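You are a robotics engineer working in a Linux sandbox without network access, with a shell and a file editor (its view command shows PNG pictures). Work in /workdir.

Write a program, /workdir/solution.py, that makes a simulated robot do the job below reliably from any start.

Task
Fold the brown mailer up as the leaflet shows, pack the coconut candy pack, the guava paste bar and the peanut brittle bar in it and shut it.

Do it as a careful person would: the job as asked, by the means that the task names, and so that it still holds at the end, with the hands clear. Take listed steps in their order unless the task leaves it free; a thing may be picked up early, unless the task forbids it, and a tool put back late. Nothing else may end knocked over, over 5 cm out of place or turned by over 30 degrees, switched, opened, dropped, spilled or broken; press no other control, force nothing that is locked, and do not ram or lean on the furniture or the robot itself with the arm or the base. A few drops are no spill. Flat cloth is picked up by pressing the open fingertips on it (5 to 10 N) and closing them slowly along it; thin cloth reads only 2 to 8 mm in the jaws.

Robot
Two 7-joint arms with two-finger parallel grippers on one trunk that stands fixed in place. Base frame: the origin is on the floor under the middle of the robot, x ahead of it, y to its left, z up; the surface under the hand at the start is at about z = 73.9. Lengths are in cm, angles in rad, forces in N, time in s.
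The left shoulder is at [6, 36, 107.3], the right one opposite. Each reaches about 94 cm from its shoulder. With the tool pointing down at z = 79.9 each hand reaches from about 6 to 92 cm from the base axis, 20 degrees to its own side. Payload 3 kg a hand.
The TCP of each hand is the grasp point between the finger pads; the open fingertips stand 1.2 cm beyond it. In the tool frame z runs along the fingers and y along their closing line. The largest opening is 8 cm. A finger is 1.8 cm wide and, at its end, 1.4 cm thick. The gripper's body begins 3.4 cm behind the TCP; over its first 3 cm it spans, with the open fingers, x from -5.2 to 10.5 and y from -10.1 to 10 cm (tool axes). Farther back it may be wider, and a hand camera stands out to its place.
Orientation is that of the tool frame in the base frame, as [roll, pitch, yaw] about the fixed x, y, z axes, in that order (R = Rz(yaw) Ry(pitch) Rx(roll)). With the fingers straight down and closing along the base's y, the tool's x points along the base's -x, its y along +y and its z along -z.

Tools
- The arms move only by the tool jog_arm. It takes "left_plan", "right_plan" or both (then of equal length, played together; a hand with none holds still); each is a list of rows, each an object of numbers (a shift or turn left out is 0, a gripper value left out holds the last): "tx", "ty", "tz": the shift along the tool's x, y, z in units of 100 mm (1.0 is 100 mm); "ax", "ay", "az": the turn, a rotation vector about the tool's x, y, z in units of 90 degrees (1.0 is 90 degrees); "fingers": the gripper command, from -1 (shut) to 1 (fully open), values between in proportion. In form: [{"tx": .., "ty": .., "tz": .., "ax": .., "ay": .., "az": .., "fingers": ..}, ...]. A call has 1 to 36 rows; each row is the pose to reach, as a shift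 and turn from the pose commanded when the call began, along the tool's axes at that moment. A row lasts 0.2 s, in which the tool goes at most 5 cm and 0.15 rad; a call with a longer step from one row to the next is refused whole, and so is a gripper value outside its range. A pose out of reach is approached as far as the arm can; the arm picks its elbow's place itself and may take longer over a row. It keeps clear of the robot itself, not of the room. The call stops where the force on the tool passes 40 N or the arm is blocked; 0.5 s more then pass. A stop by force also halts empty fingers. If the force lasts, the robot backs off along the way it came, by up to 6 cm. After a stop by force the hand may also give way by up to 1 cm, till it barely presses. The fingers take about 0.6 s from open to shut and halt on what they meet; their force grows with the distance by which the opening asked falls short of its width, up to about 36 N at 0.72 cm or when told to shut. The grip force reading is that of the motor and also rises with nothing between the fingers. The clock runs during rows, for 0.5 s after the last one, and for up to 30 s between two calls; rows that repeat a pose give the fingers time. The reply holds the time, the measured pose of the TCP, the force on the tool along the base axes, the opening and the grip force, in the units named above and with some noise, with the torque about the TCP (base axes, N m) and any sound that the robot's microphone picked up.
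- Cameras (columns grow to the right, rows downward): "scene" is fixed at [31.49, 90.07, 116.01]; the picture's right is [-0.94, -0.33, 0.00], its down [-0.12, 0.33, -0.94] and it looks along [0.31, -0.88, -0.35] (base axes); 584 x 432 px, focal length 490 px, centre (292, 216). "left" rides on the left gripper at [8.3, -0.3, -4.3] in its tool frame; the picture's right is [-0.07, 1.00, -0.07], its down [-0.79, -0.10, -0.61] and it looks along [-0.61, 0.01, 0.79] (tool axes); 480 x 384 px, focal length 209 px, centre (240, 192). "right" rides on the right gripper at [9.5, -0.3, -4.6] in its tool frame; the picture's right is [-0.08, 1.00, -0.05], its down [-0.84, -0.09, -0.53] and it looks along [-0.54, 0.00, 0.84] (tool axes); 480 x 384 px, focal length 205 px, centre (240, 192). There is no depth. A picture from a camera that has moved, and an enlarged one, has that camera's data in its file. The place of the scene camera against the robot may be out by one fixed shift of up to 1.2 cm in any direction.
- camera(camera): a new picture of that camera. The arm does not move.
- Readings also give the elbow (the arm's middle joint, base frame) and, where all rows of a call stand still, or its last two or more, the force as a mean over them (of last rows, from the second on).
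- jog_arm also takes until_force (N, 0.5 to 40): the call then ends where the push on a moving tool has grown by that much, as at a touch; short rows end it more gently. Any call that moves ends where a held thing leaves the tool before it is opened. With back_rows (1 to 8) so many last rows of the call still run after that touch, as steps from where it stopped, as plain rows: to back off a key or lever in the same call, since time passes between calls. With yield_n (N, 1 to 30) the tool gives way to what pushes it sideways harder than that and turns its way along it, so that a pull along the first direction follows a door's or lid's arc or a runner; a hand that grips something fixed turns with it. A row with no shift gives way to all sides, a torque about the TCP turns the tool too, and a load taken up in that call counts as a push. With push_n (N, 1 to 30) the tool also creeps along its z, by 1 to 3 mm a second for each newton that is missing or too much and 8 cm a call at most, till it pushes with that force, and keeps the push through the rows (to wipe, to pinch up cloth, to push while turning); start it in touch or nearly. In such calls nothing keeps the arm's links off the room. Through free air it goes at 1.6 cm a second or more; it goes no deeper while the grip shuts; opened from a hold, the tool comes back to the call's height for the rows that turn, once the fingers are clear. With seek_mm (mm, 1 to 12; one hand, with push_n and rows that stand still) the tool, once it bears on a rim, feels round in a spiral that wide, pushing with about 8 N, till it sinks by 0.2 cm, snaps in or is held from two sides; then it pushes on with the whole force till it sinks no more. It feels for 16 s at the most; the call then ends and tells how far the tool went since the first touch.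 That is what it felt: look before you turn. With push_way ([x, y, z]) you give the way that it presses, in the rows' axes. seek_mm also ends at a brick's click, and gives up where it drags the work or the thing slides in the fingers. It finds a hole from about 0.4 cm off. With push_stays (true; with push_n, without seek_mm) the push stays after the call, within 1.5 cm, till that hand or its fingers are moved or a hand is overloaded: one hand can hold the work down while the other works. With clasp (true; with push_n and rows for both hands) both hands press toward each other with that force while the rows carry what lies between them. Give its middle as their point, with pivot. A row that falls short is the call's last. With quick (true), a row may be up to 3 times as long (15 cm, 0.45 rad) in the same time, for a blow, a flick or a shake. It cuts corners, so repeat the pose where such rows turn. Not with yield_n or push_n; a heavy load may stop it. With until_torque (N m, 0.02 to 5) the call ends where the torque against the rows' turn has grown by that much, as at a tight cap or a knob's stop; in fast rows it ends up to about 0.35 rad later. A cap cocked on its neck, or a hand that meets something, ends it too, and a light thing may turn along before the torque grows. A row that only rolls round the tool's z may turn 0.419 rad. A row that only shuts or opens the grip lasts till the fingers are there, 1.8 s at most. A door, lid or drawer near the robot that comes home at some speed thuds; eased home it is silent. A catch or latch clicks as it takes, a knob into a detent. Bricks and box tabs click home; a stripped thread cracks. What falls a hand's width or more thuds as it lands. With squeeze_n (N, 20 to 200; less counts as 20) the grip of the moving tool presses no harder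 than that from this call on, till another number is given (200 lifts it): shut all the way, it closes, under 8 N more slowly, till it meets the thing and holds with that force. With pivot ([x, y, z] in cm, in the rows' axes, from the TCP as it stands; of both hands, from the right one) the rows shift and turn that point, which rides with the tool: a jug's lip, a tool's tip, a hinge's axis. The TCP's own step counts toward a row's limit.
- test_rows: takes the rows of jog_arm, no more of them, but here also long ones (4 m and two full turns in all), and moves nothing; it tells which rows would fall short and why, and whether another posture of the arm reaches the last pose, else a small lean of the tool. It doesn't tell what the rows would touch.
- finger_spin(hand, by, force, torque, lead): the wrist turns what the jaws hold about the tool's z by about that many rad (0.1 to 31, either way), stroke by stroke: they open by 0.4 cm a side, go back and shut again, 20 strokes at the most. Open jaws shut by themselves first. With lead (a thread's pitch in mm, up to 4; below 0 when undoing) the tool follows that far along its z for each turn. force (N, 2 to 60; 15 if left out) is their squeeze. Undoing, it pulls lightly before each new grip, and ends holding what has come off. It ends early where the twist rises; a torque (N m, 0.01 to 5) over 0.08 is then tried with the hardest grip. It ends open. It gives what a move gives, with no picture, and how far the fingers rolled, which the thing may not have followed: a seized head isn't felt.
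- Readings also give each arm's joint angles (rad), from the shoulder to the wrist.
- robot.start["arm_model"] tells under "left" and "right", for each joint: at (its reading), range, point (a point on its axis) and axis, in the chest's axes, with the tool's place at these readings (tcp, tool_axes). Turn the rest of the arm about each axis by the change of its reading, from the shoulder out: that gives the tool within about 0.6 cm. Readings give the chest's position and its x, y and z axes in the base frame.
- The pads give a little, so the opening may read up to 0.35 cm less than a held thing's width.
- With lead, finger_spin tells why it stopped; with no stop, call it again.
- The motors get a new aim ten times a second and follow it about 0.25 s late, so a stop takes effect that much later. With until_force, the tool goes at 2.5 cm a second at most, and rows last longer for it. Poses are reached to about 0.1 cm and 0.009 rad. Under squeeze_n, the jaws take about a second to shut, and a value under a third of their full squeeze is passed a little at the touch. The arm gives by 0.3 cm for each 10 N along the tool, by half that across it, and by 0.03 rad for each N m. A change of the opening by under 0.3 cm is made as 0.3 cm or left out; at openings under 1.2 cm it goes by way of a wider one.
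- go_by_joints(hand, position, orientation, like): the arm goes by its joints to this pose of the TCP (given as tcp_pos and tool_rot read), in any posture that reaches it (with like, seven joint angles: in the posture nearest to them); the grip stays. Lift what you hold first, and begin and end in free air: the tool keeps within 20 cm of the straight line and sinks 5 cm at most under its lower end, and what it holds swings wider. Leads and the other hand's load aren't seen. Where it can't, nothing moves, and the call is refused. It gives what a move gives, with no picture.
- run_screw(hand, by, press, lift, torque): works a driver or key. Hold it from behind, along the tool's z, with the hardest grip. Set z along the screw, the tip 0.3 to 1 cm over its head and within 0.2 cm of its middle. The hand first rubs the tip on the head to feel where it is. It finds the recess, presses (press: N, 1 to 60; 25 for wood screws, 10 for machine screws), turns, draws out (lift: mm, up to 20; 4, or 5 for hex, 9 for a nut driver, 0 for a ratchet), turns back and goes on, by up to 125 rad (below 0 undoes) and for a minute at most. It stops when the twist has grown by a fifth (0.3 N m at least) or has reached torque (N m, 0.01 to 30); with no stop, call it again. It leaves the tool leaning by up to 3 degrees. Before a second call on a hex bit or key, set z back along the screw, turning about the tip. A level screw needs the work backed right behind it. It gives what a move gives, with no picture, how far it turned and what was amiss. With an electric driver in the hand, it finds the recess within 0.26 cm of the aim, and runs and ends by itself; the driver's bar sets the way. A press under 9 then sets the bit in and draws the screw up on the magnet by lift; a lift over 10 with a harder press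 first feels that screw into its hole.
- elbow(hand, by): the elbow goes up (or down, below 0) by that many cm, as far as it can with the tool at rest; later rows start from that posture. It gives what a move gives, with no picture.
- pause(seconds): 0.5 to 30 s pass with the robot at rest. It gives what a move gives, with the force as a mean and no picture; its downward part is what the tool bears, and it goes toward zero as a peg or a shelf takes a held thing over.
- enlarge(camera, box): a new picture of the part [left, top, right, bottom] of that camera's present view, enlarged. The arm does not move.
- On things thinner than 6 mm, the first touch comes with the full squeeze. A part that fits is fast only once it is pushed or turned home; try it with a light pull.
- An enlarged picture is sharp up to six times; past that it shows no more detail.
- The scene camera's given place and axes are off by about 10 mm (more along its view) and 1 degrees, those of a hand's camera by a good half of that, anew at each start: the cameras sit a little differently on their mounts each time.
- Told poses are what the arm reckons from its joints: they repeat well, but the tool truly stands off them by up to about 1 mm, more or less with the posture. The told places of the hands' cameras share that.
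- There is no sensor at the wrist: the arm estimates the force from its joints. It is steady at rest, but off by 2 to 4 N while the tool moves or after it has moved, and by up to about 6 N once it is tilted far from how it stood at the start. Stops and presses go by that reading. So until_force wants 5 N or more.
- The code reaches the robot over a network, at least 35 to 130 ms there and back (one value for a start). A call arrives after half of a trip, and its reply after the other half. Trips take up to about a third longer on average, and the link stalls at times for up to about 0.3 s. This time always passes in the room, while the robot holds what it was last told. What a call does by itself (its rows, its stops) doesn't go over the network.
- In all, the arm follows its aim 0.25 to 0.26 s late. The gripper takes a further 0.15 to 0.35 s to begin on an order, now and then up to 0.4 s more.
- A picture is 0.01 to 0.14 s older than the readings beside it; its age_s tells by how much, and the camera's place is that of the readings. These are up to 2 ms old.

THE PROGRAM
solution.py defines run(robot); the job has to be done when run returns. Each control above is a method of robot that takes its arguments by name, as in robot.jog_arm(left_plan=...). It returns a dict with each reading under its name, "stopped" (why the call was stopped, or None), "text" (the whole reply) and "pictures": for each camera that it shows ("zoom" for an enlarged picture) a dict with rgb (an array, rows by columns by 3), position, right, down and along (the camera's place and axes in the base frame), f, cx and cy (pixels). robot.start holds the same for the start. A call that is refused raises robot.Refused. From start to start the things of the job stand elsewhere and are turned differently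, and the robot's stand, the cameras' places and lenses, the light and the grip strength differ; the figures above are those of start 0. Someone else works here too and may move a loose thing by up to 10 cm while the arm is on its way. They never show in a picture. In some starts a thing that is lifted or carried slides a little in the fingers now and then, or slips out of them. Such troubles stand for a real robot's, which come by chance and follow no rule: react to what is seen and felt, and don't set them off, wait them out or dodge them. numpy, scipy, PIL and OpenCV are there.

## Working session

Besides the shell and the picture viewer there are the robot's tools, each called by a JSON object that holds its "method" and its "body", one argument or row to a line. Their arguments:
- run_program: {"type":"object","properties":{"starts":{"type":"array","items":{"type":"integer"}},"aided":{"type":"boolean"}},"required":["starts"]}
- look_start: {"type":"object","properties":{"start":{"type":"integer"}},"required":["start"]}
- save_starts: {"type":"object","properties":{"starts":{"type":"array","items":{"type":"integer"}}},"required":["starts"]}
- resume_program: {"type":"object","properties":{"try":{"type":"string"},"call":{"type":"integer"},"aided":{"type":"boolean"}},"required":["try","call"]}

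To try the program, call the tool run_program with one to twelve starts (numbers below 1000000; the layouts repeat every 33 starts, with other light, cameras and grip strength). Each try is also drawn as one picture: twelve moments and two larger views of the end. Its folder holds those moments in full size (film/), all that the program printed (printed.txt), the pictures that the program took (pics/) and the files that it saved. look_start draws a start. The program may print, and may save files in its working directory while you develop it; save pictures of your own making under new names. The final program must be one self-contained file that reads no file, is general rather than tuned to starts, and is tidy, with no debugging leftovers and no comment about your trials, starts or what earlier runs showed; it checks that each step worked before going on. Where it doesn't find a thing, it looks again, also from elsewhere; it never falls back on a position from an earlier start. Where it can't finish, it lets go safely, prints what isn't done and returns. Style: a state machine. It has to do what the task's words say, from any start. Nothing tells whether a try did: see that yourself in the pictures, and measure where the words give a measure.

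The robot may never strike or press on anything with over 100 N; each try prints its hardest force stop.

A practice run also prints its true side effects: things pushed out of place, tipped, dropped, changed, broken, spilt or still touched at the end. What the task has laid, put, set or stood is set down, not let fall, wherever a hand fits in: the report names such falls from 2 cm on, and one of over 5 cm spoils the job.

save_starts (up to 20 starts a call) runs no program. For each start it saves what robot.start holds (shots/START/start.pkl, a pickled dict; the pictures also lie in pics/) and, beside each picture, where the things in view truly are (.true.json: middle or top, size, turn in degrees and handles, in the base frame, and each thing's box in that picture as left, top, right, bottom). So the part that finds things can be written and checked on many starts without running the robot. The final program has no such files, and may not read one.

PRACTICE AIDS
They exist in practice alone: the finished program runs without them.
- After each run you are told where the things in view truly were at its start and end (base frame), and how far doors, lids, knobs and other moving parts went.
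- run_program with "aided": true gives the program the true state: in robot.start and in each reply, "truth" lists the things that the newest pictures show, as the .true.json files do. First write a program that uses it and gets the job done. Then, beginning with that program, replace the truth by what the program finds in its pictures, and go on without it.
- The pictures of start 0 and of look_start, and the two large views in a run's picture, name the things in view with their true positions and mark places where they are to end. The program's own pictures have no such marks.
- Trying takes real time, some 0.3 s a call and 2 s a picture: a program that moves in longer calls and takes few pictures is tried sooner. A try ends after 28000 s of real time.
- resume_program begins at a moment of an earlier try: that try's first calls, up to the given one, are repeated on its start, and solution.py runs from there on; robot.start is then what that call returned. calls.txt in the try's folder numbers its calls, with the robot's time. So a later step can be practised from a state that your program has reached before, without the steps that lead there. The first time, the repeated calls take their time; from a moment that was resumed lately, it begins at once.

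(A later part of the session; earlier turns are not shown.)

```bash
cd /workdir && sed -n 322,682p src/f_job.py
```

```text
        else:
            raise Trouble(f"the {name} does not keep its place")
        self.arms.go(hand, grip, step=0.5, until_force=12)
        if name == COCONUT:
            self.arms.set_jaws(hand, *np.linspace(width, width - 2.1, 4))
        else:
            self.arms.set_jaws(hand, 0, squeeze_n=20)
        if not self.arms.carries(hand):
            raise Trouble(f"the {name} is not between the fingers")
        self.arms.held[hand], self.last_grip = name, grip
        self.arms.go(hand, [raised(grip, 2.5), off_shoulder(hand, raised(grip, 3.5))], step=1)

    def make_room(self, hand, tool):
        """Draws the tray aside if the hand would meet it at that pose. Tells whether it had to."""
        away = Grid.away_from(Grid.drawn([apply(tool, HAND_OUTLINE)[:, :2]]))
        for shift in range(0, 19, 3):
            place = {**self.mailer, "y": self.mailer["y"] + shift * SIDE[hand]}
            if away[Grid.drawn(footprint(mailer_shape(place)))].min() > (2 if shift else 0.5):
                break
        if shift:
            self.arms.go(hand, self.arms.route(hand, self.aside(hand)))
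            self.pinch_rim(OTHER[hand])
            self.draw_to(place)
            self.stand_back()
        return shift > 0

    def release(self, hand, name):
        self.let_go(hand, min(self.sweets[name]["width"] + 0.7, 6.2))

    # -- states: after a failure

    def recover(self):
        """Gets the working hand clear, and the holding hand back to its place or to a fresh hold."""
        self.last_look = self.presser = None
        if self.mailer is None:
            return self.pending
        if self.holder and not self.arms.pinches(self.holder):
            self.holder = None
        for hand in HANDS:
            if hand != self.holder:
                self.withdraw(hand)
                self.arms.unwind(hand)
        if self.pending in (self.survey, self.plan_slide):
            return self.pending
        self.arms.move({hand: self.arms.route(hand, self.aside(hand)) for hand in HANDS if hand != self.holder})
        if self.pending in (self.pack_sweet, self.lower_lid, self.tuck_in, self.press_home):
            return self.pending
        if self.failures["fold_ears"] > 1:
            self.stand_back()
        if self.holder is None:
            return self.catch_front if self.pending == self.fold_back else self.take_front
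        self.lower_base()
        return self.pending

    def catch_front(self):
        """Takes the front wall in the air if the mailer has come to rest on its lid, and sets the base down."""
        hand = self.first
        self.arms.move({each: [self.at(each, [27, 0, 24], facing(85))] for each in HANDS}, 8)
        views = [self.view(each) for each in HANDS]
        try:
            for _ in range(2):
                self.mailer = sprung_back(views, self.mailer)
                self.track(views)
        finally:
            tipped = self.mailer.pop("base")
        if tipped < 12:
            return self.take_front

        def on_wall(share, length):
            tool = self.on_front(hand, np.interp(share, [0, 1], [self.mailer["front"], 90]), length)
            return self.swung(tool, (1 - share) * tipped)

        self.arms.approach(hand, [raised(on_wall(0, 10), 4), on_wall(0, 10), on_wall(0, 4.3)], 6)
        self.pinch(hand, "front wall")
        self.arms.go(hand, [on_wall(share, 5) for share in np.linspace(0, 1, 7)], step=1.2)
        self.holder, self.mailer["front"] = hand, 90
        self.set_down()
        self.free(hand)
        return self.resume

    def give_up(self):
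        """Lets go of everything, with the mailer standing on the table."""
        if self.holder:
            self.withdraw(OTHER[self.holder])
            self.lower_base()
        for hand in HANDS if self.mailer else ():
            self.withdraw(hand)
        return None

    # -- states: getting ready

    def survey(self):
        """Finds the blank, and by its known outline how the hand cameras really sit."""
        self.rise()
        pictures = []
        for station in STATIONS + (OUTER_STATIONS if self.failures else ()):
            self.go_overhead(station)
            pictures += [(self.arms.picture(hand), hand) for hand in HANDS]
        views = [View(*picture) for picture in pictures]
        self.mailer = find_blank(views, 74.0)
        self.tones = {hand: card_tone([v for v in views if v.hand == hand], self.mailer) for hand in HANDS}
        self.survey_views = [View(picture, hand, self.tones[hand]) for picture, hand in pictures]
        self.calibrate({"z": 1.5})
        return self.feel_table

    def calibrate(self, also):
        mounts = {(hand, i): doubt for hand in HANDS for i, doubt in enumerate(MOUNT_DOUBT)}
        fit = fit_outline(mailer_shape, self.mailer, {"x": 3, "y": 3, "yaw": 5, **mounts, **also},
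                          self.survey_views, (16, 12, 8, 5, 3, 3))
        if fit.share < 0.6:
            raise Trouble("the pictures do not agree on where the mailer lies")
        self.mounts = {hand: mount_of(fit.state, hand) for hand in HANDS}
        self.mailer = {key: fit.state[key] for key in PIVOT}
        views = [view.corrected(self.mounts[view.hand]) for view in self.survey_views]
        self.sweets = find_sweets(views, self.mailer, SWEETS)
        if len(self.sweets) < len(SWEETS):
            raise Trouble("not all the sweets are to be seen")
        self.table = Table(views, self.mailer, self.sweets)

    def feel_table(self):
        """Measures the table's height with the fingertips of both hands."""
        heights = []
        for hand in HANDS:
            spot = self.table.bare_spot(hand)
            touch = tool_at([*spot, self.mailer["z"]], facing(90 + easy_yaw(hand, spot)))
            way = self.arms.route(hand, raised(touch, 28)) + [raised(touch, 4), raised(touch, 0.9)]
            self.arms.approach(hand, way, 0)
            self.arms.touch_down(hand)
            heights.append(self.arms.aim[hand][2, 3] - TIP + 0.01)
            self.arms.lift(hand, 30, step=4.5)
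        if np.ptp(heights) > 0.22:
            raise Trouble("the hands do not agree on the table's height")
        self.mailer["z"] = np.mean(heights)
        self.calibrate({})
        self.work, self.tray_place = map(self.table.work_place, (BLANK_ZONE, TRAY_ZONE))
        self.first, self.edge = self.table.edge_place(self.work)
        return self.plan_slide

    def plan_slide(self):
        """Looks at the table afresh and decides what to move next."""
        self.rise()
        self.go_overhead(STATIONS[-1])
        views = [self.view(hand) for hand in HANDS]
        self.mailer = find_blank(views, self.table.z)
        self.track(views)
        self.sweets.update(find_sweets(views, self.mailer, SWEETS))
        before, self.path = self.path, self.table.slide_path(self.mailer, self.edge)
        if before and len(self.path) < len(before) - 3:
            del self.failures["slide_blank"]
        return self.park_sweet if self.in_the_way() else self.slide_blank

    def room_needed(self):
        """The part of the table that the blank and the hands pass over."""
        places = self.path + places_between(self.edge, self.work)
        hands = [(frame_of(place), LOW_ZONE) for place in places_between(self.work, self.tray_place)]
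        return Grid.drawn(footprint(sum(map(mailer_shape, places), hands)))

    def in_the_way(self):
        away = Grid.away_from(self.room_needed())
        return [name for name, sweet in self.sweets.items()
                if away[Grid.drawn(footprint(sweet_shape(sweet)))].min() < 1 and self.parked[name] < 2]

    def park_sweet(self):
        """Sets a sweet down out of the mailer's way."""
        name = self.in_the_way()[0]
        hand = self.side_of(self.sweets[name])
        spot = self.table.parking_place(hand, self.sweets[name], self.others(name), self.room_needed())
        self.pick(hand, name)
        yaw = easy_yaw(hand, spot) + np.clip(twist_of(hand, self.last_grip), -90, 90)
        place = tool_at([*spot, self.table.z + 0.55], facing(90 + yaw))
        self.arms.go(hand, self.arms.route(hand, raised(place, 3.5)), step=2)
        self.arms.go(hand, place, step=0.5)
        self.release(hand, name)
        self.arms.lift(hand, 6)
        self.sweets[name].update(x=spot[0], y=spot[1], yaw=yaw)
        self.parked[name] += 1
        return self.plan_slide

    def slide_blank(self):
        """Slides the blank toward the table's edge with a fingertip in two of its inner corners."""
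        count, grips = self.table.stroke(self.path)
        if count < 2:
            raise Trouble("the hands have no room to slide the mailer")

        def tools(places, gap, *heights):
            return {hand: [frame_of(place) @ corner_tool(*grips[hand], gap, z) for place in places for z in heights]
                    for hand in HANDS}

        above = tools([self.mailer], 0.5, 29, 9)
        self.arms.move({hand: self.arms.route(hand, high) + [low] for hand, (high, low) in above.items()}, 0, step=4.5)
        self.track([self.view(hand) for hand in HANDS])
        if not self.lies_at(self.path[0]):
            raise Trouble("the mailer has been moved")
        self.arms.move(tools([self.mailer], 0.5, 2.5), step=1.5)
        try:
            self.arms.move(tools([self.mailer], 0.5, 0.1), step=0.4, until_force=12)
            self.arms.move(tools([self.mailer] + self.path[1:count], 0, 0.1), step=1.2)
            self.mailer = dict(self.path[count - 1])
            self.arms.move(tools([self.mailer], 0.4, 0.1))
        finally:
            self.arms.move({hand: [raised(tool, 6)] for hand, tool in self.arms.aim.items()}, step=2)
        return self.lift_front if count == len(self.path) else self.plan_slide

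    # -- states: the tray

    def lift_front(self):
        """Lifts the jutting front wall from below and stands it up."""
        hand, other = self.first, OTHER[self.first]
        self.rise()
        self.go_overhead(STATIONS[1])
        self.track([self.view(each) for each in HANDS])
        opening, press = 7.9, facing(90, 24)
        jut = -self.table.depth(apply(frame_of(self.mailer), [GRIP_X * SIDE[hand], FRONT_CREASE - WALL, 0]))
        if jut < OVERHANG - 0.9 or not self.lies_at(self.edge):
            raise Trouble("the mailer does not lie at the table's edge")
        start = self.under_front(hand, 0, 25, opening, 2.4, gap=1.9)
        self.arms.move({hand: self.arms.route(hand, raised(start, 6)),
                        other: self.arms.route(other, self.at(other, [6, 4, 8], press))}, opening, step=4.5)
        self.press_flat(other, [3, 4], press, opening)
        self.arms.go(hand, [start] + [self.under_front(hand, angle, nod, opening, depth) for angle, nod, depth in (
            (0, 25, 2.4), (7, 30, 2.4), (14, 34, 2.4), (24, 35, 2.5))], step=0.8)
        for angle, opening, depth in ((33, 6, 2.6), (41, 4.2, 2.9), (48, 2.6, 3.3)):
            self.arms.go(hand, self.under_front(hand, angle, 35, opening, depth), opening, step=0.2)
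        self.arms.go(hand, self.on_front(hand, 55, 4.1))
        self.pinch(hand, "front wall", other)
        self.arms.go(other, self.at(other, [10, 4, 10], press))
        self.stand_front_up(hand)
        return self.draw_to_work

    def draw_to_work(self):
        """Brings the mailer to where both arms have room for it."""
        other = OTHER[self.holder]
        self.draw_to(self.work, other)
        self.set_down()
        self.look(other)
        if not self.arms.pinches(self.holder) or not self.lies_at(self.work):
            raise Trouble("the mailer has not come along")
        return self.fold_back

    def fold_back(self):
        """Holds the lid down and swings the base over it, which creases the back wall."""
        hand, other = self.holder, OTHER[self.holder]
        self.look(other, "back")
        if self.mailer["back"] > 48:
            return self.move_on
        axes, corner = facing(180, 12, -15), (FINGER_HALF_WIDTH, FINGER_THICKNESS, 0)
        height = 18 * np.tan(np.radians(self.mailer["back"]))
        self.arms.go(other, [self.at(other, [12, 14, 7 + height], facing(135))]
                     + [self.at(other, [8, 20, z], axes, corner) for z in (4 + height, 1.2, -0.4)], 0,
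                     step=[3, 3, 0.7, 0.25])
        with contextlib.suppress(Trouble):
            self.arms.go(hand, [self.carried(angle) for angle in SWING[4:]])
        if not self.arms.pinches(hand):
            raise Trouble("the front wall has slipped out of the fingers")
        self.arms.wait(5)
        self.mailer["back"] = 60
        self.lower_base(80)
        self.arms.go(other, [raised(self.arms.aim[other], 4), self.at(other, [19, 16, 12], facing(150)),
                             self.at(other, [30, 12, 20], facing(120)), self.at(other, [32, 3, 24], facing(90))])
        self.lower_base()
        self.look(other, "back")
        self.expect("back", 48, 100)
        return self.move_on

    def move_on(self):
        """With the lid off the table, the mailer can stand where the arms reach better."""
        self.work, self.pending = self.tray_place, self.crease_back
        return self.resume

    def crease_back(self):
        """Bends the back wall far over the base, so that it springs back to upright."""
        hand, other = self.holder, OTHER[self.holder]
        self.look(other, "back")
        self.arms.go(other, self.at(other, [22, 0, 14], facing(90, 15)), 6)
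        self.press_flat(other, [22, 0], facing(90, 15), 6)
        self.let_go(hand, 8)
        self.mailer["front"] = 48
        self.arms.go(hand, [self.at(hand, point, facing(90)) for point in (
            [GRIP_X, -8, 5], [GRIP_X, -8, 11], [18, -3, 19])], step=[0.8, 3, 3])

        def behind(angle, length=6.7):
            c, s = cos_sin(angle)
            point = [2, BACK_CREASE + length * c + CARD / 2 * s, CARD / 2 + length * s - CARD / 2 * c]
            return self.at(hand, point, facing(180, nod=-np.interp(angle, [125, 145], [12, 0])), BLIND_SIDE)

        over, rest = [(105, 22.5), (118, 22), (129, 21), (130, 15), (130, 8)], min(self.mailer["back"], 75)
        self.arms.go(hand, [self.at(hand, [21, 10, 28], facing(140)), behind(rest, 29.5),
                            behind(rest - 5, 27), behind(rest - 4, 23)], 0)
        self.arms.go(hand, [behind(*place) for place in [(75, 22.5), (90, 22.5), *over, (130, 6.7)]], step=1.2)
        self.arms.go(hand, [behind(angle) for angle in range(139, 164, 6)], step=0.15)
        self.arms.wait(5 + 5 * self.failures["crease_back"])
        self.mailer.update({"back": 93, "left back ear": -37, "right back ear": -37})
        self.arms.go(hand, [behind(150), behind(135)] + [behind(*place) for place in [*over[::-1], (85, 23)]], step=1.5)
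        self.arms.go(hand, [behind(85, 29), self.at(hand, [20, 3, 29], facing(120))])
        self.look(hand, "back", "front")
        self.expect("back", 85, 110)
        self.finish("back wall")
        self.first, self.pending = hand, self.fold_ears
        return self.take_front

    def take_front(self):
        """Takes hold of the front wall where it has sprung back to."""
        hand, other = self.first, OTHER[self.first]
        self.look(hand, *(() if self.formed() else ("back", "front")), "lid")
        if self.mailer["front"] > 75:
            self.pinch_rim(hand)
            return self.resume
        start = self.under_front(hand, 30, 30, 5.4, gap=1)
        self.arms.approach(hand, [self.at(hand, [GRIP_X, -9, 13], facing(90)), raised(start, 5), start], 5.4)
        self.arms.go(hand, self.on_front(hand, 55), step=1)
        self.pinch(hand, "front wall", other)
        self.arms.go(other, self.at(other, [24, -4, 14], facing(60)), 4)
        self.stand_front_up(hand)
        self.set_down()
        self.free(hand)
        return self.resume

    def resume(self):
        """Draws the held mailer back to the work place if it has strayed."""
        if not self.lies_at(self.work):
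            self.draw_to(self.work, OTHER[self.holder])
        return self.pending

    def fold_ears(self):
        """Folds the two ears of one side square to their walls."""
        hand = self.hand_for("ears")
        front, back = f"{hand} front ear", f"{hand} back ear"
        self.look(hand, "back", front, back)
        for ear, fold in ((front, self.fold_front_ear), (back, self.fold_back_ear)):
            if self.mailer[ear] < 77:
                fold(hand, 5 + 5 * self.failures["fold_ears"])
                self.mailer[ear] = 87
        self.look(hand, "back", front, back)
        self.expect(front, 77, 125)
        self.expect(back, 77, 125)
        self.finish(f"{hand} ears")
        return self.fold_wall if f"{OTHER[hand]} ears" in self.done else self.fold_ears

    def fold_front_ear(self, hand, seconds):
        """Sweeps the ear round with the shut fingers, far enough to spring back square."""
        def beside(angle, z=5.1, gap=0.0):
            c, s = cos_sin(angle)
            across, along = np.abs(cos_sin(angle + 25))
            gap += CARD / 2 + FINGER_HALF_WIDTH * across + FINGER_THICKNESS * along
            return self.at(hand, [9.49 + 3.3 * c + gap * s, FRONT_CREASE + 3.3 * s - gap * c, z], facing(-25))

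        self.arms.approach(hand, [beside(0, 9, 1.2), beside(0, gap=1.2)], 0)
        self.arms.go(hand, [beside(angle) for angle in range(0, 151, 10)])
        self.arms.wait(seconds)
        self.arms.go(hand, [beside(angle) for angle in range(135, 59, -15)] + [beside(60, 12)])

    def fold_back_ear(self, hand, seconds):
        """Pushes the ear in from the side and squeezes it against the back wall."""
        opening, axes = 4.6, facing(-90, 75, 15)

        def pushing(angle, length, z):
            c, s = cos_sin(angle)
            point = [9.69 + length * c + CARD / 2 * s, BACK_CREASE - length * s + CARD / 2 * c, z]
            return self.at(hand, point, axes, (0, -opening / 2 - 1.4 * (angle <= 90), 0))

        def astride(x, width):
```

```bash
cd /workdir && cat src/a_geom.py src/d_arms.py
```

```text
"""Folds the brown mailer, packs three sweets into it and shuts it.

The job is a state machine (class Job). Lengths are in cm and angles in degrees.

Mailer frame: the origin lies on the table under the middle of the mailer's base,
x runs to the right, y toward the lid and z up. Moves are written for the right
hand working on the right side; they are mirrored for the left hand.
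"""
import contextlib
import copy
import itertools
import re
from collections import Counter, namedtuple

import cv2
import numpy as np
from scipy.spatial.transform import Rotation

HANDS = ("left", "right")
OTHER = {"left": "right", "right": "left"}
SIDE = {"left": -1, "right": 1}
COCONUT, GUAVA, PEANUT = SWEETS = ("coconut candy pack", "guava paste bar", "peanut brittle bar")


class Trouble(Exception):
    """A step did not have the result that it should have."""


# ---------------------------------------------------------------- geometry

X, Y, Z = np.eye(3)


def rot(axis, degrees):
    return Rotation.from_rotvec(np.asarray(axis, float) * np.radians(degrees)).as_matrix()


def pose(position, axes=np.eye(3)):
    result = np.eye(4)
    result[:3, :3], result[:3, 3] = axes, position
    return result


def hinge(point, axis, degrees):
    """The turn about an axis through a point."""
    turn = rot(axis, degrees)
    return pose(point - turn @ point, turn)


def apply(frame, points):
    return np.asarray(points, float) @ frame[:3, :3].T + frame[:3, 3]


def raised(frame, by):
    return pose([0, 0, by]) @ frame


def distance(a, b):
    """The shift and the turn (rad) between two poses."""
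    turn = Rotation.from_matrix(a[:3, :3].T @ b[:3, :3])
    return np.linalg.norm(a[:3, 3] - b[:3, 3]), turn.magnitude()


def blend(a, b, share):
    turn = Rotation.from_matrix(a[:3, :3].T @ b[:3, :3]).as_rotvec()
    axes = a[:3, :3] @ Rotation.from_rotvec(turn * share).as_matrix()
    return pose(a[:3, 3] + share * (b[:3, 3] - a[:3, 3]), axes)


def cos_sin(degrees):
    return np.cos(np.radians(degrees)), np.sin(np.radians(degrees))


def wrapped(degrees):
    return (degrees + 180) % 360 - 180


def at_height(points, z):
    points = np.asarray(points, float)
    return np.concatenate([points, np.full(points.shape[:-1] + (1,), z)], -1)


def rectangle(left, right, low, high):
    return [(left, low), (right, low), (right, high), (left, high)]


# ---------------------------------------------------------------- moving

TIP = 1.2
FINGER_HALF_WIDTH, FINGER_THICKNESS = 0.86, 1.33
SHOULDER = {"left": np.array([6.0, 36.0]), "right": np.array([6.0, -36.0])}
NEAR_REACH, RISING_REACH, FAR_REACH = 28.5, 31.0, 78.0
FREE_AIR = 114.0
HALTS = 3
HAND_OUTLINE = np.array([(11, 0, 0), (2.6, 10.2, 0), (-2.6, 10.2, 0), (-5.2, 0, 0),
                         (-2.6, -10.2, 0), (2.6, -10.2, 0)])
CAMERA_SIDE, BLIND_SIDE = (FINGER_HALF_WIDTH, 0, 0), (-FINGER_HALF_WIDTH, 0, 0)


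def facing(yaw, lean=0, nod=0):
    """Fingers down, the camera to the front (yaw 0) or outward (yaw 90).

    'lean' tips the wrist outward and 'nod' tips it to the front.
    """
    return rot(X, nod) @ rot(Y, lean) @ rot(Z, yaw) @ np.column_stack([-Y, -X, -Z])


def tool_at(point, axes, spot=(0, 0, 0)):
    """The tool pose that puts 'spot' (tool axes, from between the fingertips) on a point."""
    return pose(point - axes @ (spot + TIP * Z), axes)


def mirrored(hand, tool):
    return tool if hand == "right" else np.diag([-1, 1, 1, 1]) @ tool @ np.diag([1, -1, 1, 1])


def reach_of(hand, point):
    return np.linalg.norm(point[..., :2] - SHOULDER[hand], axis=-1)


def off_shoulder(hand, tool):
    """The pose, shifted outward if the arm could not fold up enough to rise from it."""
    stretch = max(0, RISING_REACH / reach_of(hand, tool[:3, 3]) - 1)
    return pose([*stretch * (tool[:2, 3] - SHOULDER[hand]), 0]) @ tool


def easy_yaw(hand, point):
    """Where the camera points when the wrist is in the middle of its range."""
    x, y = point[:2] - SHOULDER[hand]
    return np.degrees(np.arctan2(y, x)) - 135 * SIDE[hand]


def twist_of(hand, tool):
    return wrapped(np.degrees(np.arctan2(tool[1, 0], tool[0, 0])) - easy_yaw(hand, tool[:3, 3]))


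class Arms:
    """Moves the tools through poses in the base frame."""

    def __init__(self, robot):
        self.robot, self.reading = robot, robot.start
        self.aim, self.held, self.clicks = {}, {}, 0
        self.take_bearings(*HANDS)

    def take_bearings(self, *hands):
        """Reckons the next moves from where these tools really are."""
        self.aim.update({hand: self.measured(hand) for hand in hands})

    def measured(self, hand):
        axes = Rotation.from_euler("xyz", self.reading[f"{hand}_tool_rot"]).as_matrix()
        return pose(self.reading[f"{hand}_tcp_pos"], axes)

    def give(self, hand):
        """How far the tool is kept from going down to its aim."""
        return self.measured(hand)[2, 3] - self.aim[hand][2, 3]

    def opening(self, hand):
        return self.reading[f"{hand}_width"]

    def wait(self, seconds):
        self.reading = self.robot.pause(seconds=seconds)

    def picture(self, hand):
        """A picture by the hand's camera, with the shape of the fingers that stand in its view."""
        outline = np.array([(-0.2, 1.5), (1.9, 1.5), (6.5, -3.4), (-0.2, -3.4)]) + [self.opening(hand) / 2, 0]
        frame = self.measured(hand) @ pose(-1.2 * X, np.column_stack([Y, Z, X]))
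        fingers = [(frame, Slab(outline * [sign, 1], 2.4)) for sign in (-1, 1)]
        return {**self.robot.camera(camera=hand)["pictures"][hand], "fingers": fingers}

    def row(self, hand, tool, opening):
        change = np.linalg.inv(self.aim[hand]) @ tool
        turn = Rotation.from_matrix(change[:3, :3]).as_rotvec() / (np.pi / 2)
        row = dict(zip(("tx", "ty", "tz", "ax", "ay", "az"), map(float, [*change[:3, 3] / 10, *turn])))
        if opening is not None:
            row["fingers"] = float(np.clip(opening / 4 - 1, -1, 1))
        return row

    def move(self, ways, jaws=None, step=3.0, turn=0.14, halts=HALTS, **options):
        """Leads each hand through its poses. 'jaws' and 'step' hold for all poses or are given for each.

        After a harmless stop or a single jolt it goes on, turning more slowly.
        """
        count = max(map(len, ways.values()))
        ways = {hand: [self.aim[hand], *way] + [way[-1]] * (count - len(way)) for hand, way in ways.items()}
        rows = []
        for i in range(count):
            gaps = [distance(way[i], way[i + 1]) for way in ways.values()]
            opening, stride = (value[i] if np.ndim(value) else value for value in (jaws, step))
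            parts = max(1, int(np.ceil(np.max(np.divide(gaps, [stride, turn])) - 1e-6)))
            rows += [({hand: blend(way[i], way[i + 1], (j + 1) / parts) for hand, way in ways.items()}, opening, stride)
                     for j in range(parts)]
        while rows:
            batch = rows[:36]
            plans = {f"{hand}_plan": [self.row(hand, tools[hand], opening) for tools, opening, _ in batch]
                     for hand in ways}
            self.reading = self.robot.jog_arm(**plans, **options)
            self.clicks += (self.reading.get("heard") or "").count("click")
            stop = self.reading["stopped"] or next(
                (f"{key}: {why}" for key, why in self.reading.items() if "out of reach" in key), None)
            if stop:
                number = re.search(r"row (\d+)", stop)
                jolt = "passed its limit" in stop and halts == HALTS and "until_force" not in options
                if not ((self.get_over(stop, ways, halts) or jolt) and halts and number):
                    raise Trouble(stop)
                tools, jaws, step = zip(*(rows[int(number[1]) - ("out of reach" not in stop):] or rows[-1:]))
                return self.move({hand: [each[hand] for each in tools] for hand in ways}, jaws, step, turn / 2,
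                                 halts - 1, **options)
            self.aim.update(batch[-1][0])
            rows = rows[len(batch):]

    def get_over(self, stop, moving, halts):
        """Takes stock after a call was stopped, and tells whether the move may go on."""
        hand = next((hand for hand in HANDS if f"({hand} hand)" in stop), None)
        self.take_bearings(*moving)
        if hand and "left the tool" in stop:
            still_held = self.carries(hand) if self.held.get(hand) in SWEETS else self.pinches(hand)
            return still_held or not self.held.pop(hand, None)
        if "passed its limit" in stop:
            for resting in set(HANDS) - set(moving):
                wanted = self.aim[resting]
                self.take_bearings(resting)
                if resting == hand and halts and distance(wanted, self.aim[hand])[0] < 1.5:
                    self.go(hand, wanted, step=0.2, halts=halts - 1)
                    return True
        return "out of reach" in stop

    def pinches(self, hand):
        """Whether the shut jaws have one sheet of card between them."""
        return 0.12 < self.opening(hand) < 0.5

    def carries(self, hand):
        """Whether the jaws press on something as wide as a sweet."""
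        return self.opening(hand) > 2 and self.reading[f"{hand}_grip_force"] > 0.8

    def go(self, hand, way, jaws=None, **options):
        self.move({hand: [way] if isinstance(way, np.ndarray) else way}, jaws, **options)

    def approach(self, hand, way, jaws=None, **options):
        """Goes briskly, but slowly on the last leg, where the fingers come near the work."""
        self.go(hand, way, jaws, step=[3.0] * (len(way) - 1) + [0.6], **options)

    def lift(self, hand, by, **options):
        self.go(hand, raised(self.aim[hand], by), **options)

    def touch_down(self, hand):
        """Lowers the tool till something bears it, and leaves it there without a push."""
        if self.give(hand) > 0.15:
            self.lift(hand, self.give(hand) + 0.3)
        self.take_bearings(hand)
        for _ in range(10):
            self.lift(hand, -0.3, step=0.15)
            if self.give(hand) > 0.15:
                self.lift(hand, self.give(hand))
                return
        raise Trouble(f"the {hand} hand does not meet the table")

    def set_jaws(self, hand, *openings, **options):
        self.go(hand, [self.aim[hand]] * len(openings), openings, **options)

    def raise_elbow(self, hand):
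        """Brings an elbow that has drifted sideways back over the line from shoulder to wrist."""
        x, y = apply(self.aim[hand], -21 * Z)[:2] - SHOULDER[hand]
        if abs((self.reading[f"{hand}_elbow"][:2] - SHOULDER[hand]) @ [-y, x]) > 9 * np.hypot(x, y):
            with contextlib.suppress(self.robot.Refused):
                self.reading = self.robot.elbow(hand=hand, by=20)
            self.take_bearings(hand)

    def unwind(self, hand, slack=0.7):
        """Takes an arm whose wrist has flipped or whose shoulder has wound up back to a posture like its first.

        Tells whether it had to.
        """
        joints = self.reading[f"{hand}_joint angles"]
        if abs(joints[2]) < slack and abs(joints[4]) < 2.7 and joints[5] > -0.2:
            return False
        with contextlib.suppress(Trouble):
            self.lift(hand, max(0, FREE_AIR - self.aim[hand][2, 3]), step=4.5)
        with contextlib.suppress(self.robot.Refused):
            self.reading = self.robot.go_by_joints(
                hand=hand, position=[42, -30 * SIDE[hand], FREE_AIR], orientation=[np.pi, 0, np.pi],
                like=[0, -0.3, 0, 2.3, 0, 1.1, 0])
        self.take_bearings(hand)
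        return True

    def route(self, hand, goal):
        """A way to a far pose that keeps off the shoulder and within the wrist's range."""
        start, way = self.aim[hand], []
        twists = twist_of(hand, start), twist_of(hand, goal)
        for share in (0.25, 0.5, 0.75):
            point = off_shoulder(hand, blend(start, goal, share))[:3, 3]
            way.append(pose(point, facing(90 + easy_yaw(hand, point) + np.interp(share, [0, 1], twists))))
        return way + [goal]
```

```bash
cd /workdir && cat src/e_plan.py; cat dev/det.sh dev/odd.sh; cat dev/build.py; cat dev/hooks.py
```

```text
# ---------------------------------------------------------------- planning

WALL = 7.45
FRONT_CREASE, BACK_CREASE = -5.65, 5.65
GRIP_X = 7.5
OVERHANG = 2.9
CORNER_PAIRS = [dict(zip(hands, np.multiply([(-14.75, -5.8), opposite], [sign, 1])))
                for opposite in ((14.75, 5.8), (8.6, 23.4)) for sign in (-1, 1) for hands in (HANDS, HANDS[::-1])]
BLANK_RIM = at_height(np.concatenate([panel.slab.rim[::3] for panel in PANELS.values()]), 0)


def zone(half):
    return Slab(half + [(-x, y) for x, y in half[::-1]], spacing=2)


LOW_ZONE = zone([(15, -13), (36, -7), (36, 2), (29, 14), (17, 22), (17, 31)])
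BLANK_ZONE = zone([(40, -8), (40, 12), (12, 26), (8, 32)])
TRAY_ZONE = zone([(45, -8), (45, 18), (25, 22), (12, 24)])


class Table:
    """The table's near edge, its outline and the room between the tall things on it."""

    def __init__(self, views, mailer, sweets):
        self.z = mailer["z"]
        self.slope, self.offset = find_table_edge(views, self.z)
        things = sum(map(sweet_shape, sweets.values()), mailer_shape(mailer))
        self.off_things = Grid.away_from(Grid.drawn(footprint(things)))
        flat = (bare_table(views, self.z) | (self.off_things < 1.5)) & (self.depth(Grid.POINTS) > 0)
        flat = cv2.morphologyEx(flat.astype(np.uint8), cv2.MORPH_CLOSE, np.ones((5, 5))) > 0
        self.inside = Grid.away_from(~flat)
        tall = ~flat & (self.depth(Grid.POINTS) > 22)
        self.room = Grid.away_from(tall) - Grid.away_from(~tall)

    def depth(self, points):
        """How far points lie behind the near edge."""
        return (points[..., 0] - self.slope * points[..., 1] - self.offset) / np.hypot(1, self.slope)

    def crowding(self, points, wanted):
        return max(0, wanted - Grid.least(self.room, points))

    def bare_spot(self, hand):
        """Where a hand can touch the table, if possible far enough out for its wrist to be bent."""
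        reach = reach_of(hand, Grid.POINTS)
        free = ((self.off_things > 4) & (self.inside > 4) & (self.room > 13)
                & (reach > 40) & (Grid.POINTS[..., 1] * SIDE[hand] < 0))
        way = np.linalg.norm(Grid.POINTS - [46, -18 * SIDE[hand]], axis=-1)
        return Grid.best(1000 * free - way - 1.3 * np.maximum(0, 49 - reach))

    def work_place(self, needed):
        """Where both arms reach well and a zone round the mailer is free."""
        def cost(place):
            frame = frame_of(place)
            feet = self.depth(apply(frame, [(-10, -6, 0), (10, -6, 0), (-24, 2, 0), (24, 2, 0)]))
            strain = sum(max(0, reach_of(hand, apply(frame, [2 * sign, 25, 0])) - 76)
                         + max(0, 28 - reach_of(hand, apply(frame, [15 * sign, -8, 0]))) for hand, sign in SIDE.items())
            return (0.5 * abs(place["x"] - 46) + 0.3 * abs(place["y"] + 2) + 0.3 * abs(place["yaw"] + 90)
                    + 10 * strain + 15 * max(0, 1.5 - feet.min())
                    + 6 * self.crowding(apply(frame, at_height(needed.rim, 0)), 2))

        return min(({"x": x, "y": y, "z": self.z, "yaw": yaw} for x in range(38, 54)
                    for y in range(-24, 13, 2) for yaw in range(-102, -77, 4)), key=cost)

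    def edge_place(self, work):
        """Where the front wall juts over the edge so that a finger gets under it, and whose finger."""
        options = []
        for hand, y, yaw in itertools.product(HANDS, range(-26, 27, 2), range(-106, -73, 4)):
            point = np.array([self.slope * y + self.offset, y, self.z])
            frame = pose(point, rot(Z, yaw)) @ pose([-GRIP_X * SIDE[hand], WALL - FRONT_CREASE - OVERHANG, 0])
            feet = self.depth(apply(frame, [(-10, -6, 0), (10, -6, 0)]))
            own_side = max(-SIDE[hand] * y, GRIP_X - SIDE[hand] * work["y"])
            cost = (0.3 * np.hypot(frame[0, 3] - work["x"], frame[1, 3] - work["y"]) + 0.2 * abs(yaw - work["yaw"])
                    + 4 * max(0, 2.5 - feet.min()) + 4 * max(0, 37 - reach_of(hand, point)) + 2 * max(0, own_side - 9)
                    + 6 * self.crowding(apply(frame, BLANK_RIM), 2.5))
            options.append((cost, hand, {"x": frame[0, 3], "y": frame[1, 3], "z": self.z, "yaw": yaw}))
        return min(options, key=lambda option: option[0])[1:]

    def slide_path(self, start, goal):
        """Places of the blank from start to goal that keep it on the table and off other things."""
        def cost(path):
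            frames = [frame_of(place) for place in path]
            rims = [apply(frame, BLANK_RIM) for frame in frames]
            strains = [min(overreach(frame, pair) for pair in CORNER_PAIRS) for frame in frames]
            return (len(path) + 5 * sum(self.crowding(rim, 2.5) ** 2 for rim in rims)
                    + sum(max(0, strain + 3) ** 2 for strain in strains)
                    + 0.1 * sum(max(0, -4 - self.depth(rim).min()) for rim in rims)
                    + 5 * sum(max(0, 8 - self.depth(apply(frame, 4.4 * Y))) for frame in frames))

        paths = [places_between(start, goal)]
        middle = places_between(start, goal, 2)[1]
        for x, y in itertools.product(range(-12, 13, 6), range(-18, 19, 6)):
            via = {"x": middle["x"] + x, "y": middle["y"] + y}
            for stops in ([{**middle, **via}], [{**start, **via}, {**goal, **via}]):
                stops = [start, *stops, goal]
                paths.append([start] + [p for a, b in zip(stops, stops[1:]) for p in places_between(a, b)[1:]])
        return min(paths, key=cost)

    def stroke(self, path):
        """The pair of inner corners by which two fingertips take the blank farthest along a path.

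        Gives the number of places reached and, for each hand, its corner and its yaw.
        """
        options = []
        for pair in CORNER_PAIRS:
            frames = list(itertools.takewhile(lambda frame: overreach(frame, pair) < 0, map(frame_of, path)))
            best = [max((*self.rate_grip(hand, frames, corner, yaw), yaw) for yaw in (0, 90, 180, 270))
                    for hand, corner in pair.items()]
            counts, eases, yaws = zip(*best)
            lopsided = np.linalg.norm(sum(pair.values()))
            options.append((min(counts), sum(eases) - lopsided, dict(zip(pair, zip(pair.values(), yaws)))))
        count, _, grips = max(options, key=lambda option: option[:2])
        return count, grips

    def rate_grip(self, hand, frames, corner, yaw):
        """For how many places a fingertip can stay in its corner, and how easily."""
        strains, grip = [], corner_tool(corner, yaw, 0, 0)
        for frame in frames:
            tool = frame @ grip
            twist, crowding = abs(twist_of(hand, tool)), self.crowding(apply(tool, HAND_OUTLINE), 4)
            if twist > 145 or crowding > 4:
                break
            strains.append(twist / 30 + crowding + SIDE[hand] * (tool[1, 3] - frame[1, 3]) / 4)
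        return len(strains), -max(strains, default=0)

    def sweet_grip(self, hand, sweet, shift):
        """The frame in which to take a sweet, 'shift' from its middle, with x toward the camera."""
        def cost(frame):
            tool = frame @ tool_at([0, 0, 0], facing(90))
            twist = abs(twist_of(hand, tool))
            return twist / 90 + 50 * (twist > 150) + self.crowding(apply(tool, HAND_OUTLINE), 3)

        return min((frame_of(sweet) @ pose([0, 0, 0], rot(Z, flip)) @ pose(shift * X) for flip in (0, 180)), key=cost)

    def parking_place(self, hand, sweet, others, needed):
        """The nearest free spot for a sweet outside the room that is needed."""
        away = Grid.away_from(Grid.drawn(footprint(sum(map(sweet_shape, others), []))))
        reach = reach_of(hand, Grid.POINTS)
        margins = [Grid.away_from(needed) - 8, self.inside - 7, away - 10, (self.room - 13) / 2,
                   reach - NEAR_REACH - 6, FAR_REACH - 6 - reach]
        way = np.linalg.norm(Grid.POINTS - [sweet["x"], sweet["y"]], axis=-1)
        return Grid.best(np.minimum(np.min(margins, 0), 0) - 0.02 * way)


def places_between(a, b, count=None):
    change = {"x": b["x"] - a["x"], "y": b["y"] - a["y"], "yaw": wrapped(b["yaw"] - a["yaw"])}
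    count = count or 1 + int(np.hypot(np.hypot(change["x"], change["y"]) / 2, change["yaw"] / 5))
    return [{**a, **{key: a[key] + change[key] * i / count for key in change}} for i in range(count + 1)]


def finger_play(frame, width, others):
    """For each side of a sweet, how far off a finger comes down so as to miss the other sweets too."""
    outlines = [np.float32(corners) for other in others for corners in footprint(sweet_shape(other))]
    rooms = [min((-cv2.pointPolygonTest(outline, tuple(apply(frame, [x, y, 0])[:2]), True)
                  for outline in outlines for x in (-1, 0, 1)), default=np.inf) for y in (-width / 2, width / 2)]
    return np.clip(np.subtract(rooms, FINGER_THICKNESS + 0.2) / 2, 0.2, 1.2)


def corner_tool(corner, yaw, gap, z):
    """Shut fingertips in an inner corner of the flat blank."""
    half = (FINGER_HALF_WIDTH, FINGER_THICKNESS) if yaw % 180 else (FINGER_THICKNESS, FINGER_HALF_WIDTH)
    return tool_at([*corner + np.sign(corner) * np.add(half, 0.15 + gap), z], facing(yaw))


def overreach(frame, pair):
    """By how much fingertips in these corners are too near, too far or across each other."""
    tips = {hand: apply(frame, [*corner + 1.3 * np.sign(corner), 0]) for hand, corner in pair.items()}
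    reaches = [reach_of(hand, tip) for hand, tip in tips.items()]
    return max(NEAR_REACH - min(reaches), max(reaches) - FAR_REACH, 3 + (tips["right"][1] - tips["left"][1]) / 2)


#!/bin/bash
# usage: det.sh from to [run]
d=${3:+/workdir/runs/$3}; d=${d:-$(ls -d /workdir/runs/*/ | sort -V | tail -1)}
awk -v a=$1 -v b=$2 '$1+0>=a && $1+0<=b' $d/detail.txt | sed 's/ g[0-9]*@[^ ]* q3:[^ ]*//; s/  */ /g; s/\[ /[/g; s/\. / /g' | cut -c1-150
#!/bin/bash
# usage: odd.sh PREFIX -> only the unusual lines of those runs
for d in /workdir/runs/$1*/; do echo "== $(basename $d) $(grep -E '^(work|END)' $d/log.txt | cut -c1-60 | tr '\n' ' ' | sed 's/  */ /g')"
grep -E '^ +(!|TROUBLE)|Error|BARE' $d/log.txt | grep -v "'heard': 'click[, clik]*'}" | grep -v "roll_wall.*left the tool" | grep -v "look.*'row 1'}" | sed 's/ hand out of reach, approached as far as the arm can//; s/; the commanded pose is now the measured one//; s/ (the readings are from after the stop)//; s/ (1 is at the shoulder)//' | cut -c1-170
done
# usage: build.py [final] [stop=STATE] [resume=RUN:CALL]
import sys,glob,re,zlib,base64
a=dict((x.split('=')+[1])[:2] for x in sys.argv[1:])
src=''.join(open(f).read() for f in sorted(glob.glob('/workdir/src/?_*.py')))
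if 'final' not in a:
    job=src[src.index('class Job'):]
    names=[n for n in re.findall(r'    def (\w+)\(self\):',job) if re.search(r'self\.'+n+r'\b(?!\()',job)]
    res=None
    if 'resume' in a:
        r,n=a['resume'].split(':');import pickle;d=pickle.load(open(f'/workdir/runs/{r}/state{n}.pkl','rb'));exec(open('/workdir/tmp/patch.py').read() if 'patch' in a else '');res=(int(n),base64.b85encode(zlib.compress(pickle.dumps(d))))
    src+=open('/workdir/dev/hooks.py').read()+f'\n_STATES={names!r}\n_STOP={a.get("stop")!r}\n_RESUME={res!r}\n'
    if 'extra' in a: src+=open(a['extra']).read()
compile(src,'s','exec');open('/workdir/solution.py','w').write(src)


# ======== DEV HOOKS
import pickle, builtins, sys, traceback, base64, zlib, time
np.set_printoptions(precision=2,suppress=True,linewidth=220)
_log=open('log.txt','w');_det=open('detail.txt','w')
def LOG(*a): builtins.print(*a,file=_log,flush=True);builtins.print(*a,file=_det,flush=True)
def print(*a): builtins.print(*a);':' not in a[0][:16] and LOG('PRINT',*a)
def _tru(r): return {t['name'].replace('brown mailer ',''):t for t in r.get('truth') or []}
_REF={'front wall':(0,-5.65),'back wall':(0,5.65),'left outer wall':(-9.82,0),'right outer wall':(9.82,0)}
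_FLAT={'left inner wall':(-18.02,0),'right inner wall':(18.02,0),'left wall top':(-17.33,0),'right wall top':(17.33,0),'lid':(0,13.15)}
def _fitbox(T):
    m=T['brown mailer'];a=[(0,0)];b=[m['centre'][:2]]
    for n,p in {**_REF,**_FLAT}.items():
        if n in T and (n in _REF or abs(T[n]['pivot'][2]-m['centre'][2])<.25): a.append(p);b.append(T[n]['pivot'][:2])
    a=np.array(a,float);b=np.array(b);A0=a-a.mean(0);B0=b-b.mean(0)
    t=np.degrees(np.arctan2((A0[:,0]*B0[:,1]-A0[:,1]*B0[:,0]).sum(),(A0*B0).sum())) if len(a)>2 else m['yaw']
    t=m['yaw']+np.clip(wrapped(t-m['yaw']),-.5,.5);c=b.mean(0)-rot(Z,t)[:2,:2]@a.mean(0)
    return dict(x=c[0],y=c[1],z=m['centre'][2]-.15,yaw=t)
def _ab(n): return ''.join(w[0] for w in n.split()).upper() if n!='lid' else 'lid'
def _err(J,T,m=None):
    m=m or J.mailer
    if 'brown mailer' not in T or not m: return ''
    t=_fitbox(T);D=np.linalg.inv(frame_of(m))@frame_of(t)
    return f"[{D[0,3]:.2f} {D[1,3]:.2f} {D[2,3]:.1f} {wrapped(t['yaw']-m['yaw']):.1f}{' t%d'%T['brown mailer']['tilt'] if T['brown mailer']['tilt'] else ''}]"
def _skeleton(model,r,h):
    m=model[h];q=np.array(r[h+'_joint angles'])-m['at'];T=np.eye(4);P=[]
    for i in range(7):
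        P.append(apply(T,m['point'][i]));a=np.array(m['axis'][i]);T=T@hinge(np.array(m['point'][i]),a/np.linalg.norm(a),np.degrees(q[i]))
    tcp=apply(T,m['tcp']);P.append(tcp+(P[-1]-tcp)*1.0)
    z=(tcp-P[6])/np.linalg.norm(tcp-P[6]);P=[P[0],P[2],P[3],P[4],tcp-20.7*z,tcp-7*z]
    return np.array(P)+r['chest position']
def _gap(model,r):
    S=[np.concatenate([np.linspace(a,b,12) for a,b in zip(P,P[1:])]) for P in (_skeleton(model,r,h) for h in HANDS)]
    D=np.linalg.norm(S[0][:,None]-S[1],axis=-1);i,j=np.unravel_index(D.argmin(),D.shape);return D.min(),f'{i/12:.1f}/{j/12:.1f}'
_MODEL={'left': {'at': [0.35151, -0.10856, 0.08831, 2.22128, 0.01065, 1.02887, 0.43389], 'axis': [[0.0, 0.0, -1.0], [0.3442, 0.9389, 0.0], [0.1018, -0.0373, -0.9941], [0.4251, 0.9051, 0.0096], [-0.7774, 0.3597, 0.516], [0.4202, 0.9075, 0.0004], [0.0001, -0.0004, 1.0]], 'point': [[6.0, 36.0, 0.0], [6.0, 36.0, 0.0], [2.78, 37.18, 31.41], [10.2, 33.68, 32.3], [43.88, 18.0, 19.56], [43.88, 18.0, 19.56], [51.86, 14.31, 8.85]], 'tcp': [51.86, 14.31, -1.15]}, 'right': {'at': [0.03072, -0.18117, 0.00419, 2.43299, 0.0007, 0.88977, 0.03403], 'axis': [[0.0, 0.0, 1.0], [-0.0307, 0.9995, 0.0], [-0.18, -0.0055, 0.9836], [-0.0348, 0.9994, -0.0008], [0.7764, 0.0266, -0.6297], [-0.0343, 0.9994, -0.0002], [-0.0002, -0.0002, -1.0]], 'point': [[6.0, -36.0, 0.0], [6.0, -36.0, 0.0], [0.31, -36.17, 31.08], [8.42, -35.89, 32.57], [43.43, -34.68, 14.8], [43.43, -34.68, 14.8], [52.22, -34.38, 4.1]], 'tcp': [52.22, -34.39, -5.9]}}
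class _Spy:
    def __init__(s,robot,n=0): s._r=robot;s.n=n;s.J=None;s.T={};s.seen={};s.seen2={};s.start=robot.start;s.Refused=robot.Refused;s.t=0;s.fm={};s.rd=open('readings.pkl','wb')
    def changes(s,seen,th=1.2):
        ch=[]
        for n,t in sorted(s.T.items()):
            if 'now' in t and abs(t['now']-seen.get(n,0))>th: ch.append(f"{_ab(n)}={t['now']:.0f}");seen[n]=t['now']
            if n in SWEETS and seen is s.seen2 and np.abs(np.subtract([*t['centre'],t.get('tilt',0)/10],seen.get(n,0))).max()>.25: ch.append(f"{n[:3]}={t['centre']}t{t.get('tilt','')}".replace(' ',''));seen[n]=[*t['centre'],t.get('tilt',0)/10]
        return ' '.join(ch)
    def __getattr__(s,name):
        def call(**k):
            f=sys._getframe(1)
            while isinstance(f.f_locals.get('self'),Arms): f=f.f_back
            s.n+=1
            if s.n>1000: raise RuntimeError('too many calls')
            r=getattr(s._r,name)(**k);s.T=_tru(r);s.t=r.get('t',s.t);J=s.J
            if J is None or 'left_tcp_pos' not in r: return r
            B=frame_of(J.mailer) if J.mailer else np.eye(4);I=np.linalg.inv(B);o=[]
            for h in HANDS:
                T=pose(r[h+'_tcp_pos'],Rotation.from_euler('xyz',r[h+'_tool_rot']).as_matrix());F=B[:3,:3].T@r[h+'_ft_force']
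                if np.linalg.norm(F)>max(14,s.fm.get(f.f_code.co_name,0)): s.fm[f.f_code.co_name]=round(np.linalg.norm(F))
                o.append(f"{h[0].upper()}{apply(I@T,TIP*Z).round(1)}F{F.round().astype(int)}w{r[h+'_width']}" if h+'_plan' in k else f"{h[0]}F{F.round().astype(int)}")
            g=_gap(_MODEL,r);o.append(f"g{g[0]:.0f}@{g[1]} q3:{r['left_joint angles'][2]:.1f},{r['right_joint angles'][2]:.1f}");pickle.dump((s.n,f.f_code.co_name,{k:v for k,v in r.items() if k.startswith(('left_','right_','chest p'))},J.mailer),s.rd);s.rd.flush()
            if g[0]<s.fm.get('gap',(17,))[0]: s.fm['gap']=(round(float(g[0]),1),s.n)
            ex={k:v for k,v in r.items() if k not in('text','truth','pictures','t','stops so far') and v and not k.startswith(('left_','right_','chest','stopped in')) and 'joints allow' not in k}
            builtins.print(s.n,f.f_code.co_name,*o,s.changes(s.seen2),_err(J,s.T),file=_det,flush=True)
            if ex: LOG('   !',s.n,f.f_code.co_name,str(ex)[:200])
            return r
        return call
def run(robot):
    S=_Spy(robot,_RESUME[0] if _RESUME else 0)
    if 'left_tcp_pos' not in S.start: S.start=S.pause(seconds=.5)
    J=S.J=Job(S);shots=open('shots.pkl','wb')
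    if _RESUME:
        d=pickle.loads(zlib.decompress(base64.b85decode(_RESUME[1])));J.arms.aim=d.pop('aim');J.arms.held=d.pop('held');first=d.pop('state');tb=d.pop('table');J.__dict__.update(d)
        if tb: J.table=Table.__new__(Table);J.table.__dict__.update({k:v.astype('f') if isinstance(v,np.ndarray) else v for k,v in tb.items()})
    def wrap_state(name):
        fn=getattr(J,name)
        def state():
            LOG(f"{name} #{S.n} t{S.t:.0f}",S.changes(S.seen),_err(J,S.T),S.fm or '');S.fm={}
            d={k:v for k,v in J.__dict__.items() if k not in('robot','arms','survey_views','table','last_look','pending') and not callable(v)}
            d.update(pending=J.pending and J.pending.__name__,held=J.arms.held,aim=J.arms.aim,state=name,table=J.table and {k:(np.clip(v,-30,30)*4).round().astype('f2')/4 if isinstance(v,np.ndarray) else v for k,v in J.table.__dict__.items()})
            pickle.dump(d,open(f'state{S.n}.pkl','wb'))
            if name==_STOP: return None
            try: return fn()
            except (Trouble,robot.Refused):
                tb=traceback.extract_tb(sys.exc_info()[2]);LOG('   TROUBLE',S.n,'>'.join(t.name for t in tb[1:5]),str(sys.exc_info()[1])[:250],S.changes(S.seen));raise
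        state.__name__=name;state.__doc__=fn.__doc__;setattr(J,name,state)
    for name in _STATES: wrap_state(name)
    if J.pending: J.pending=getattr(J,J.pending)
    if _RESUME and first!='survey':
        sv=J.survey
        def once(): J.survey=sv;return getattr(J,first)
        once.__name__='survey';J.survey=once
    view=J.view
    def view2(hand):
        v=view(hand);pickle.dump(dict(n=S.n,hand=hand,picture={**v.picture,'fingers':[(f,__import__('types').SimpleNamespace(**vars(s))) for f,s in v.picture['fingers']]},tone=v.tone,mount=J.mounts[hand],mailer=dict(J.mailer),sweets=copy.deepcopy(J.sweets),truth=S.T,fn=[f.name for f in traceback.extract_stack()[-6:-1]],tools={h:J.arms.measured(h) for h in HANDS},widths={h:J.arms.opening(h) for h in HANDS}),shots);shots.flush();return v
    J.view=view2
    bs=View.bare_share
    def bs2(v,s): r=bs(v,s);r>.005 and LOG('BARE',S.n,round(float(r),3));return r
    View.bare_share=bs2
    global fit_outline
    fo=fit_outline
    def fit2(shape,guess,doubt,views,*a,**k):
        f=fo(shape,guess,doubt,views,*a,**k)
        if shape is mailer_shape and (S.n!=S.__dict__.get('lastfit') or f.share<.45):
            S.lastfit=S.n
            h=views[0].hand;g=distance(J.arms.aim[h],J.arms.measured(h))
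            LOG(f'   fit#{S.n}{h[0]} {f.matched} {f.share:.2f}',_err(J,S.T,guess),'->',_err(J,S.T,f.state) or np.array([f.state[k]-guess[k] for k in ('x','y','yaw')]),*[f"{k[0]+' '+k.split(' ',1)[1] if ' ' in k else k}={f.state[k]:.0f}" for k in doubt if k in PANELS],'|',S.changes(S.seen),f'off{g[0]:.2f},{g[1]:.3f}' if g[0]>.08 or g[1]>.004 else '')
        return f
    fit_outline=fit2
    t0=time.time()
    try: J.run()
    except Exception: LOG(''.join(traceback.format_exc().splitlines(True)[-7:])[:700])
    if J.work: LOG('work',*[np.array([p[k] for k in('x','y','yaw')]) for p in (J.work,J.edge)],J.first)
    LOG(f'END #{S.n} t{S.t:.0f} real{time.time()-t0:.0f}',S.changes(S.seen),S.fm or '')
```

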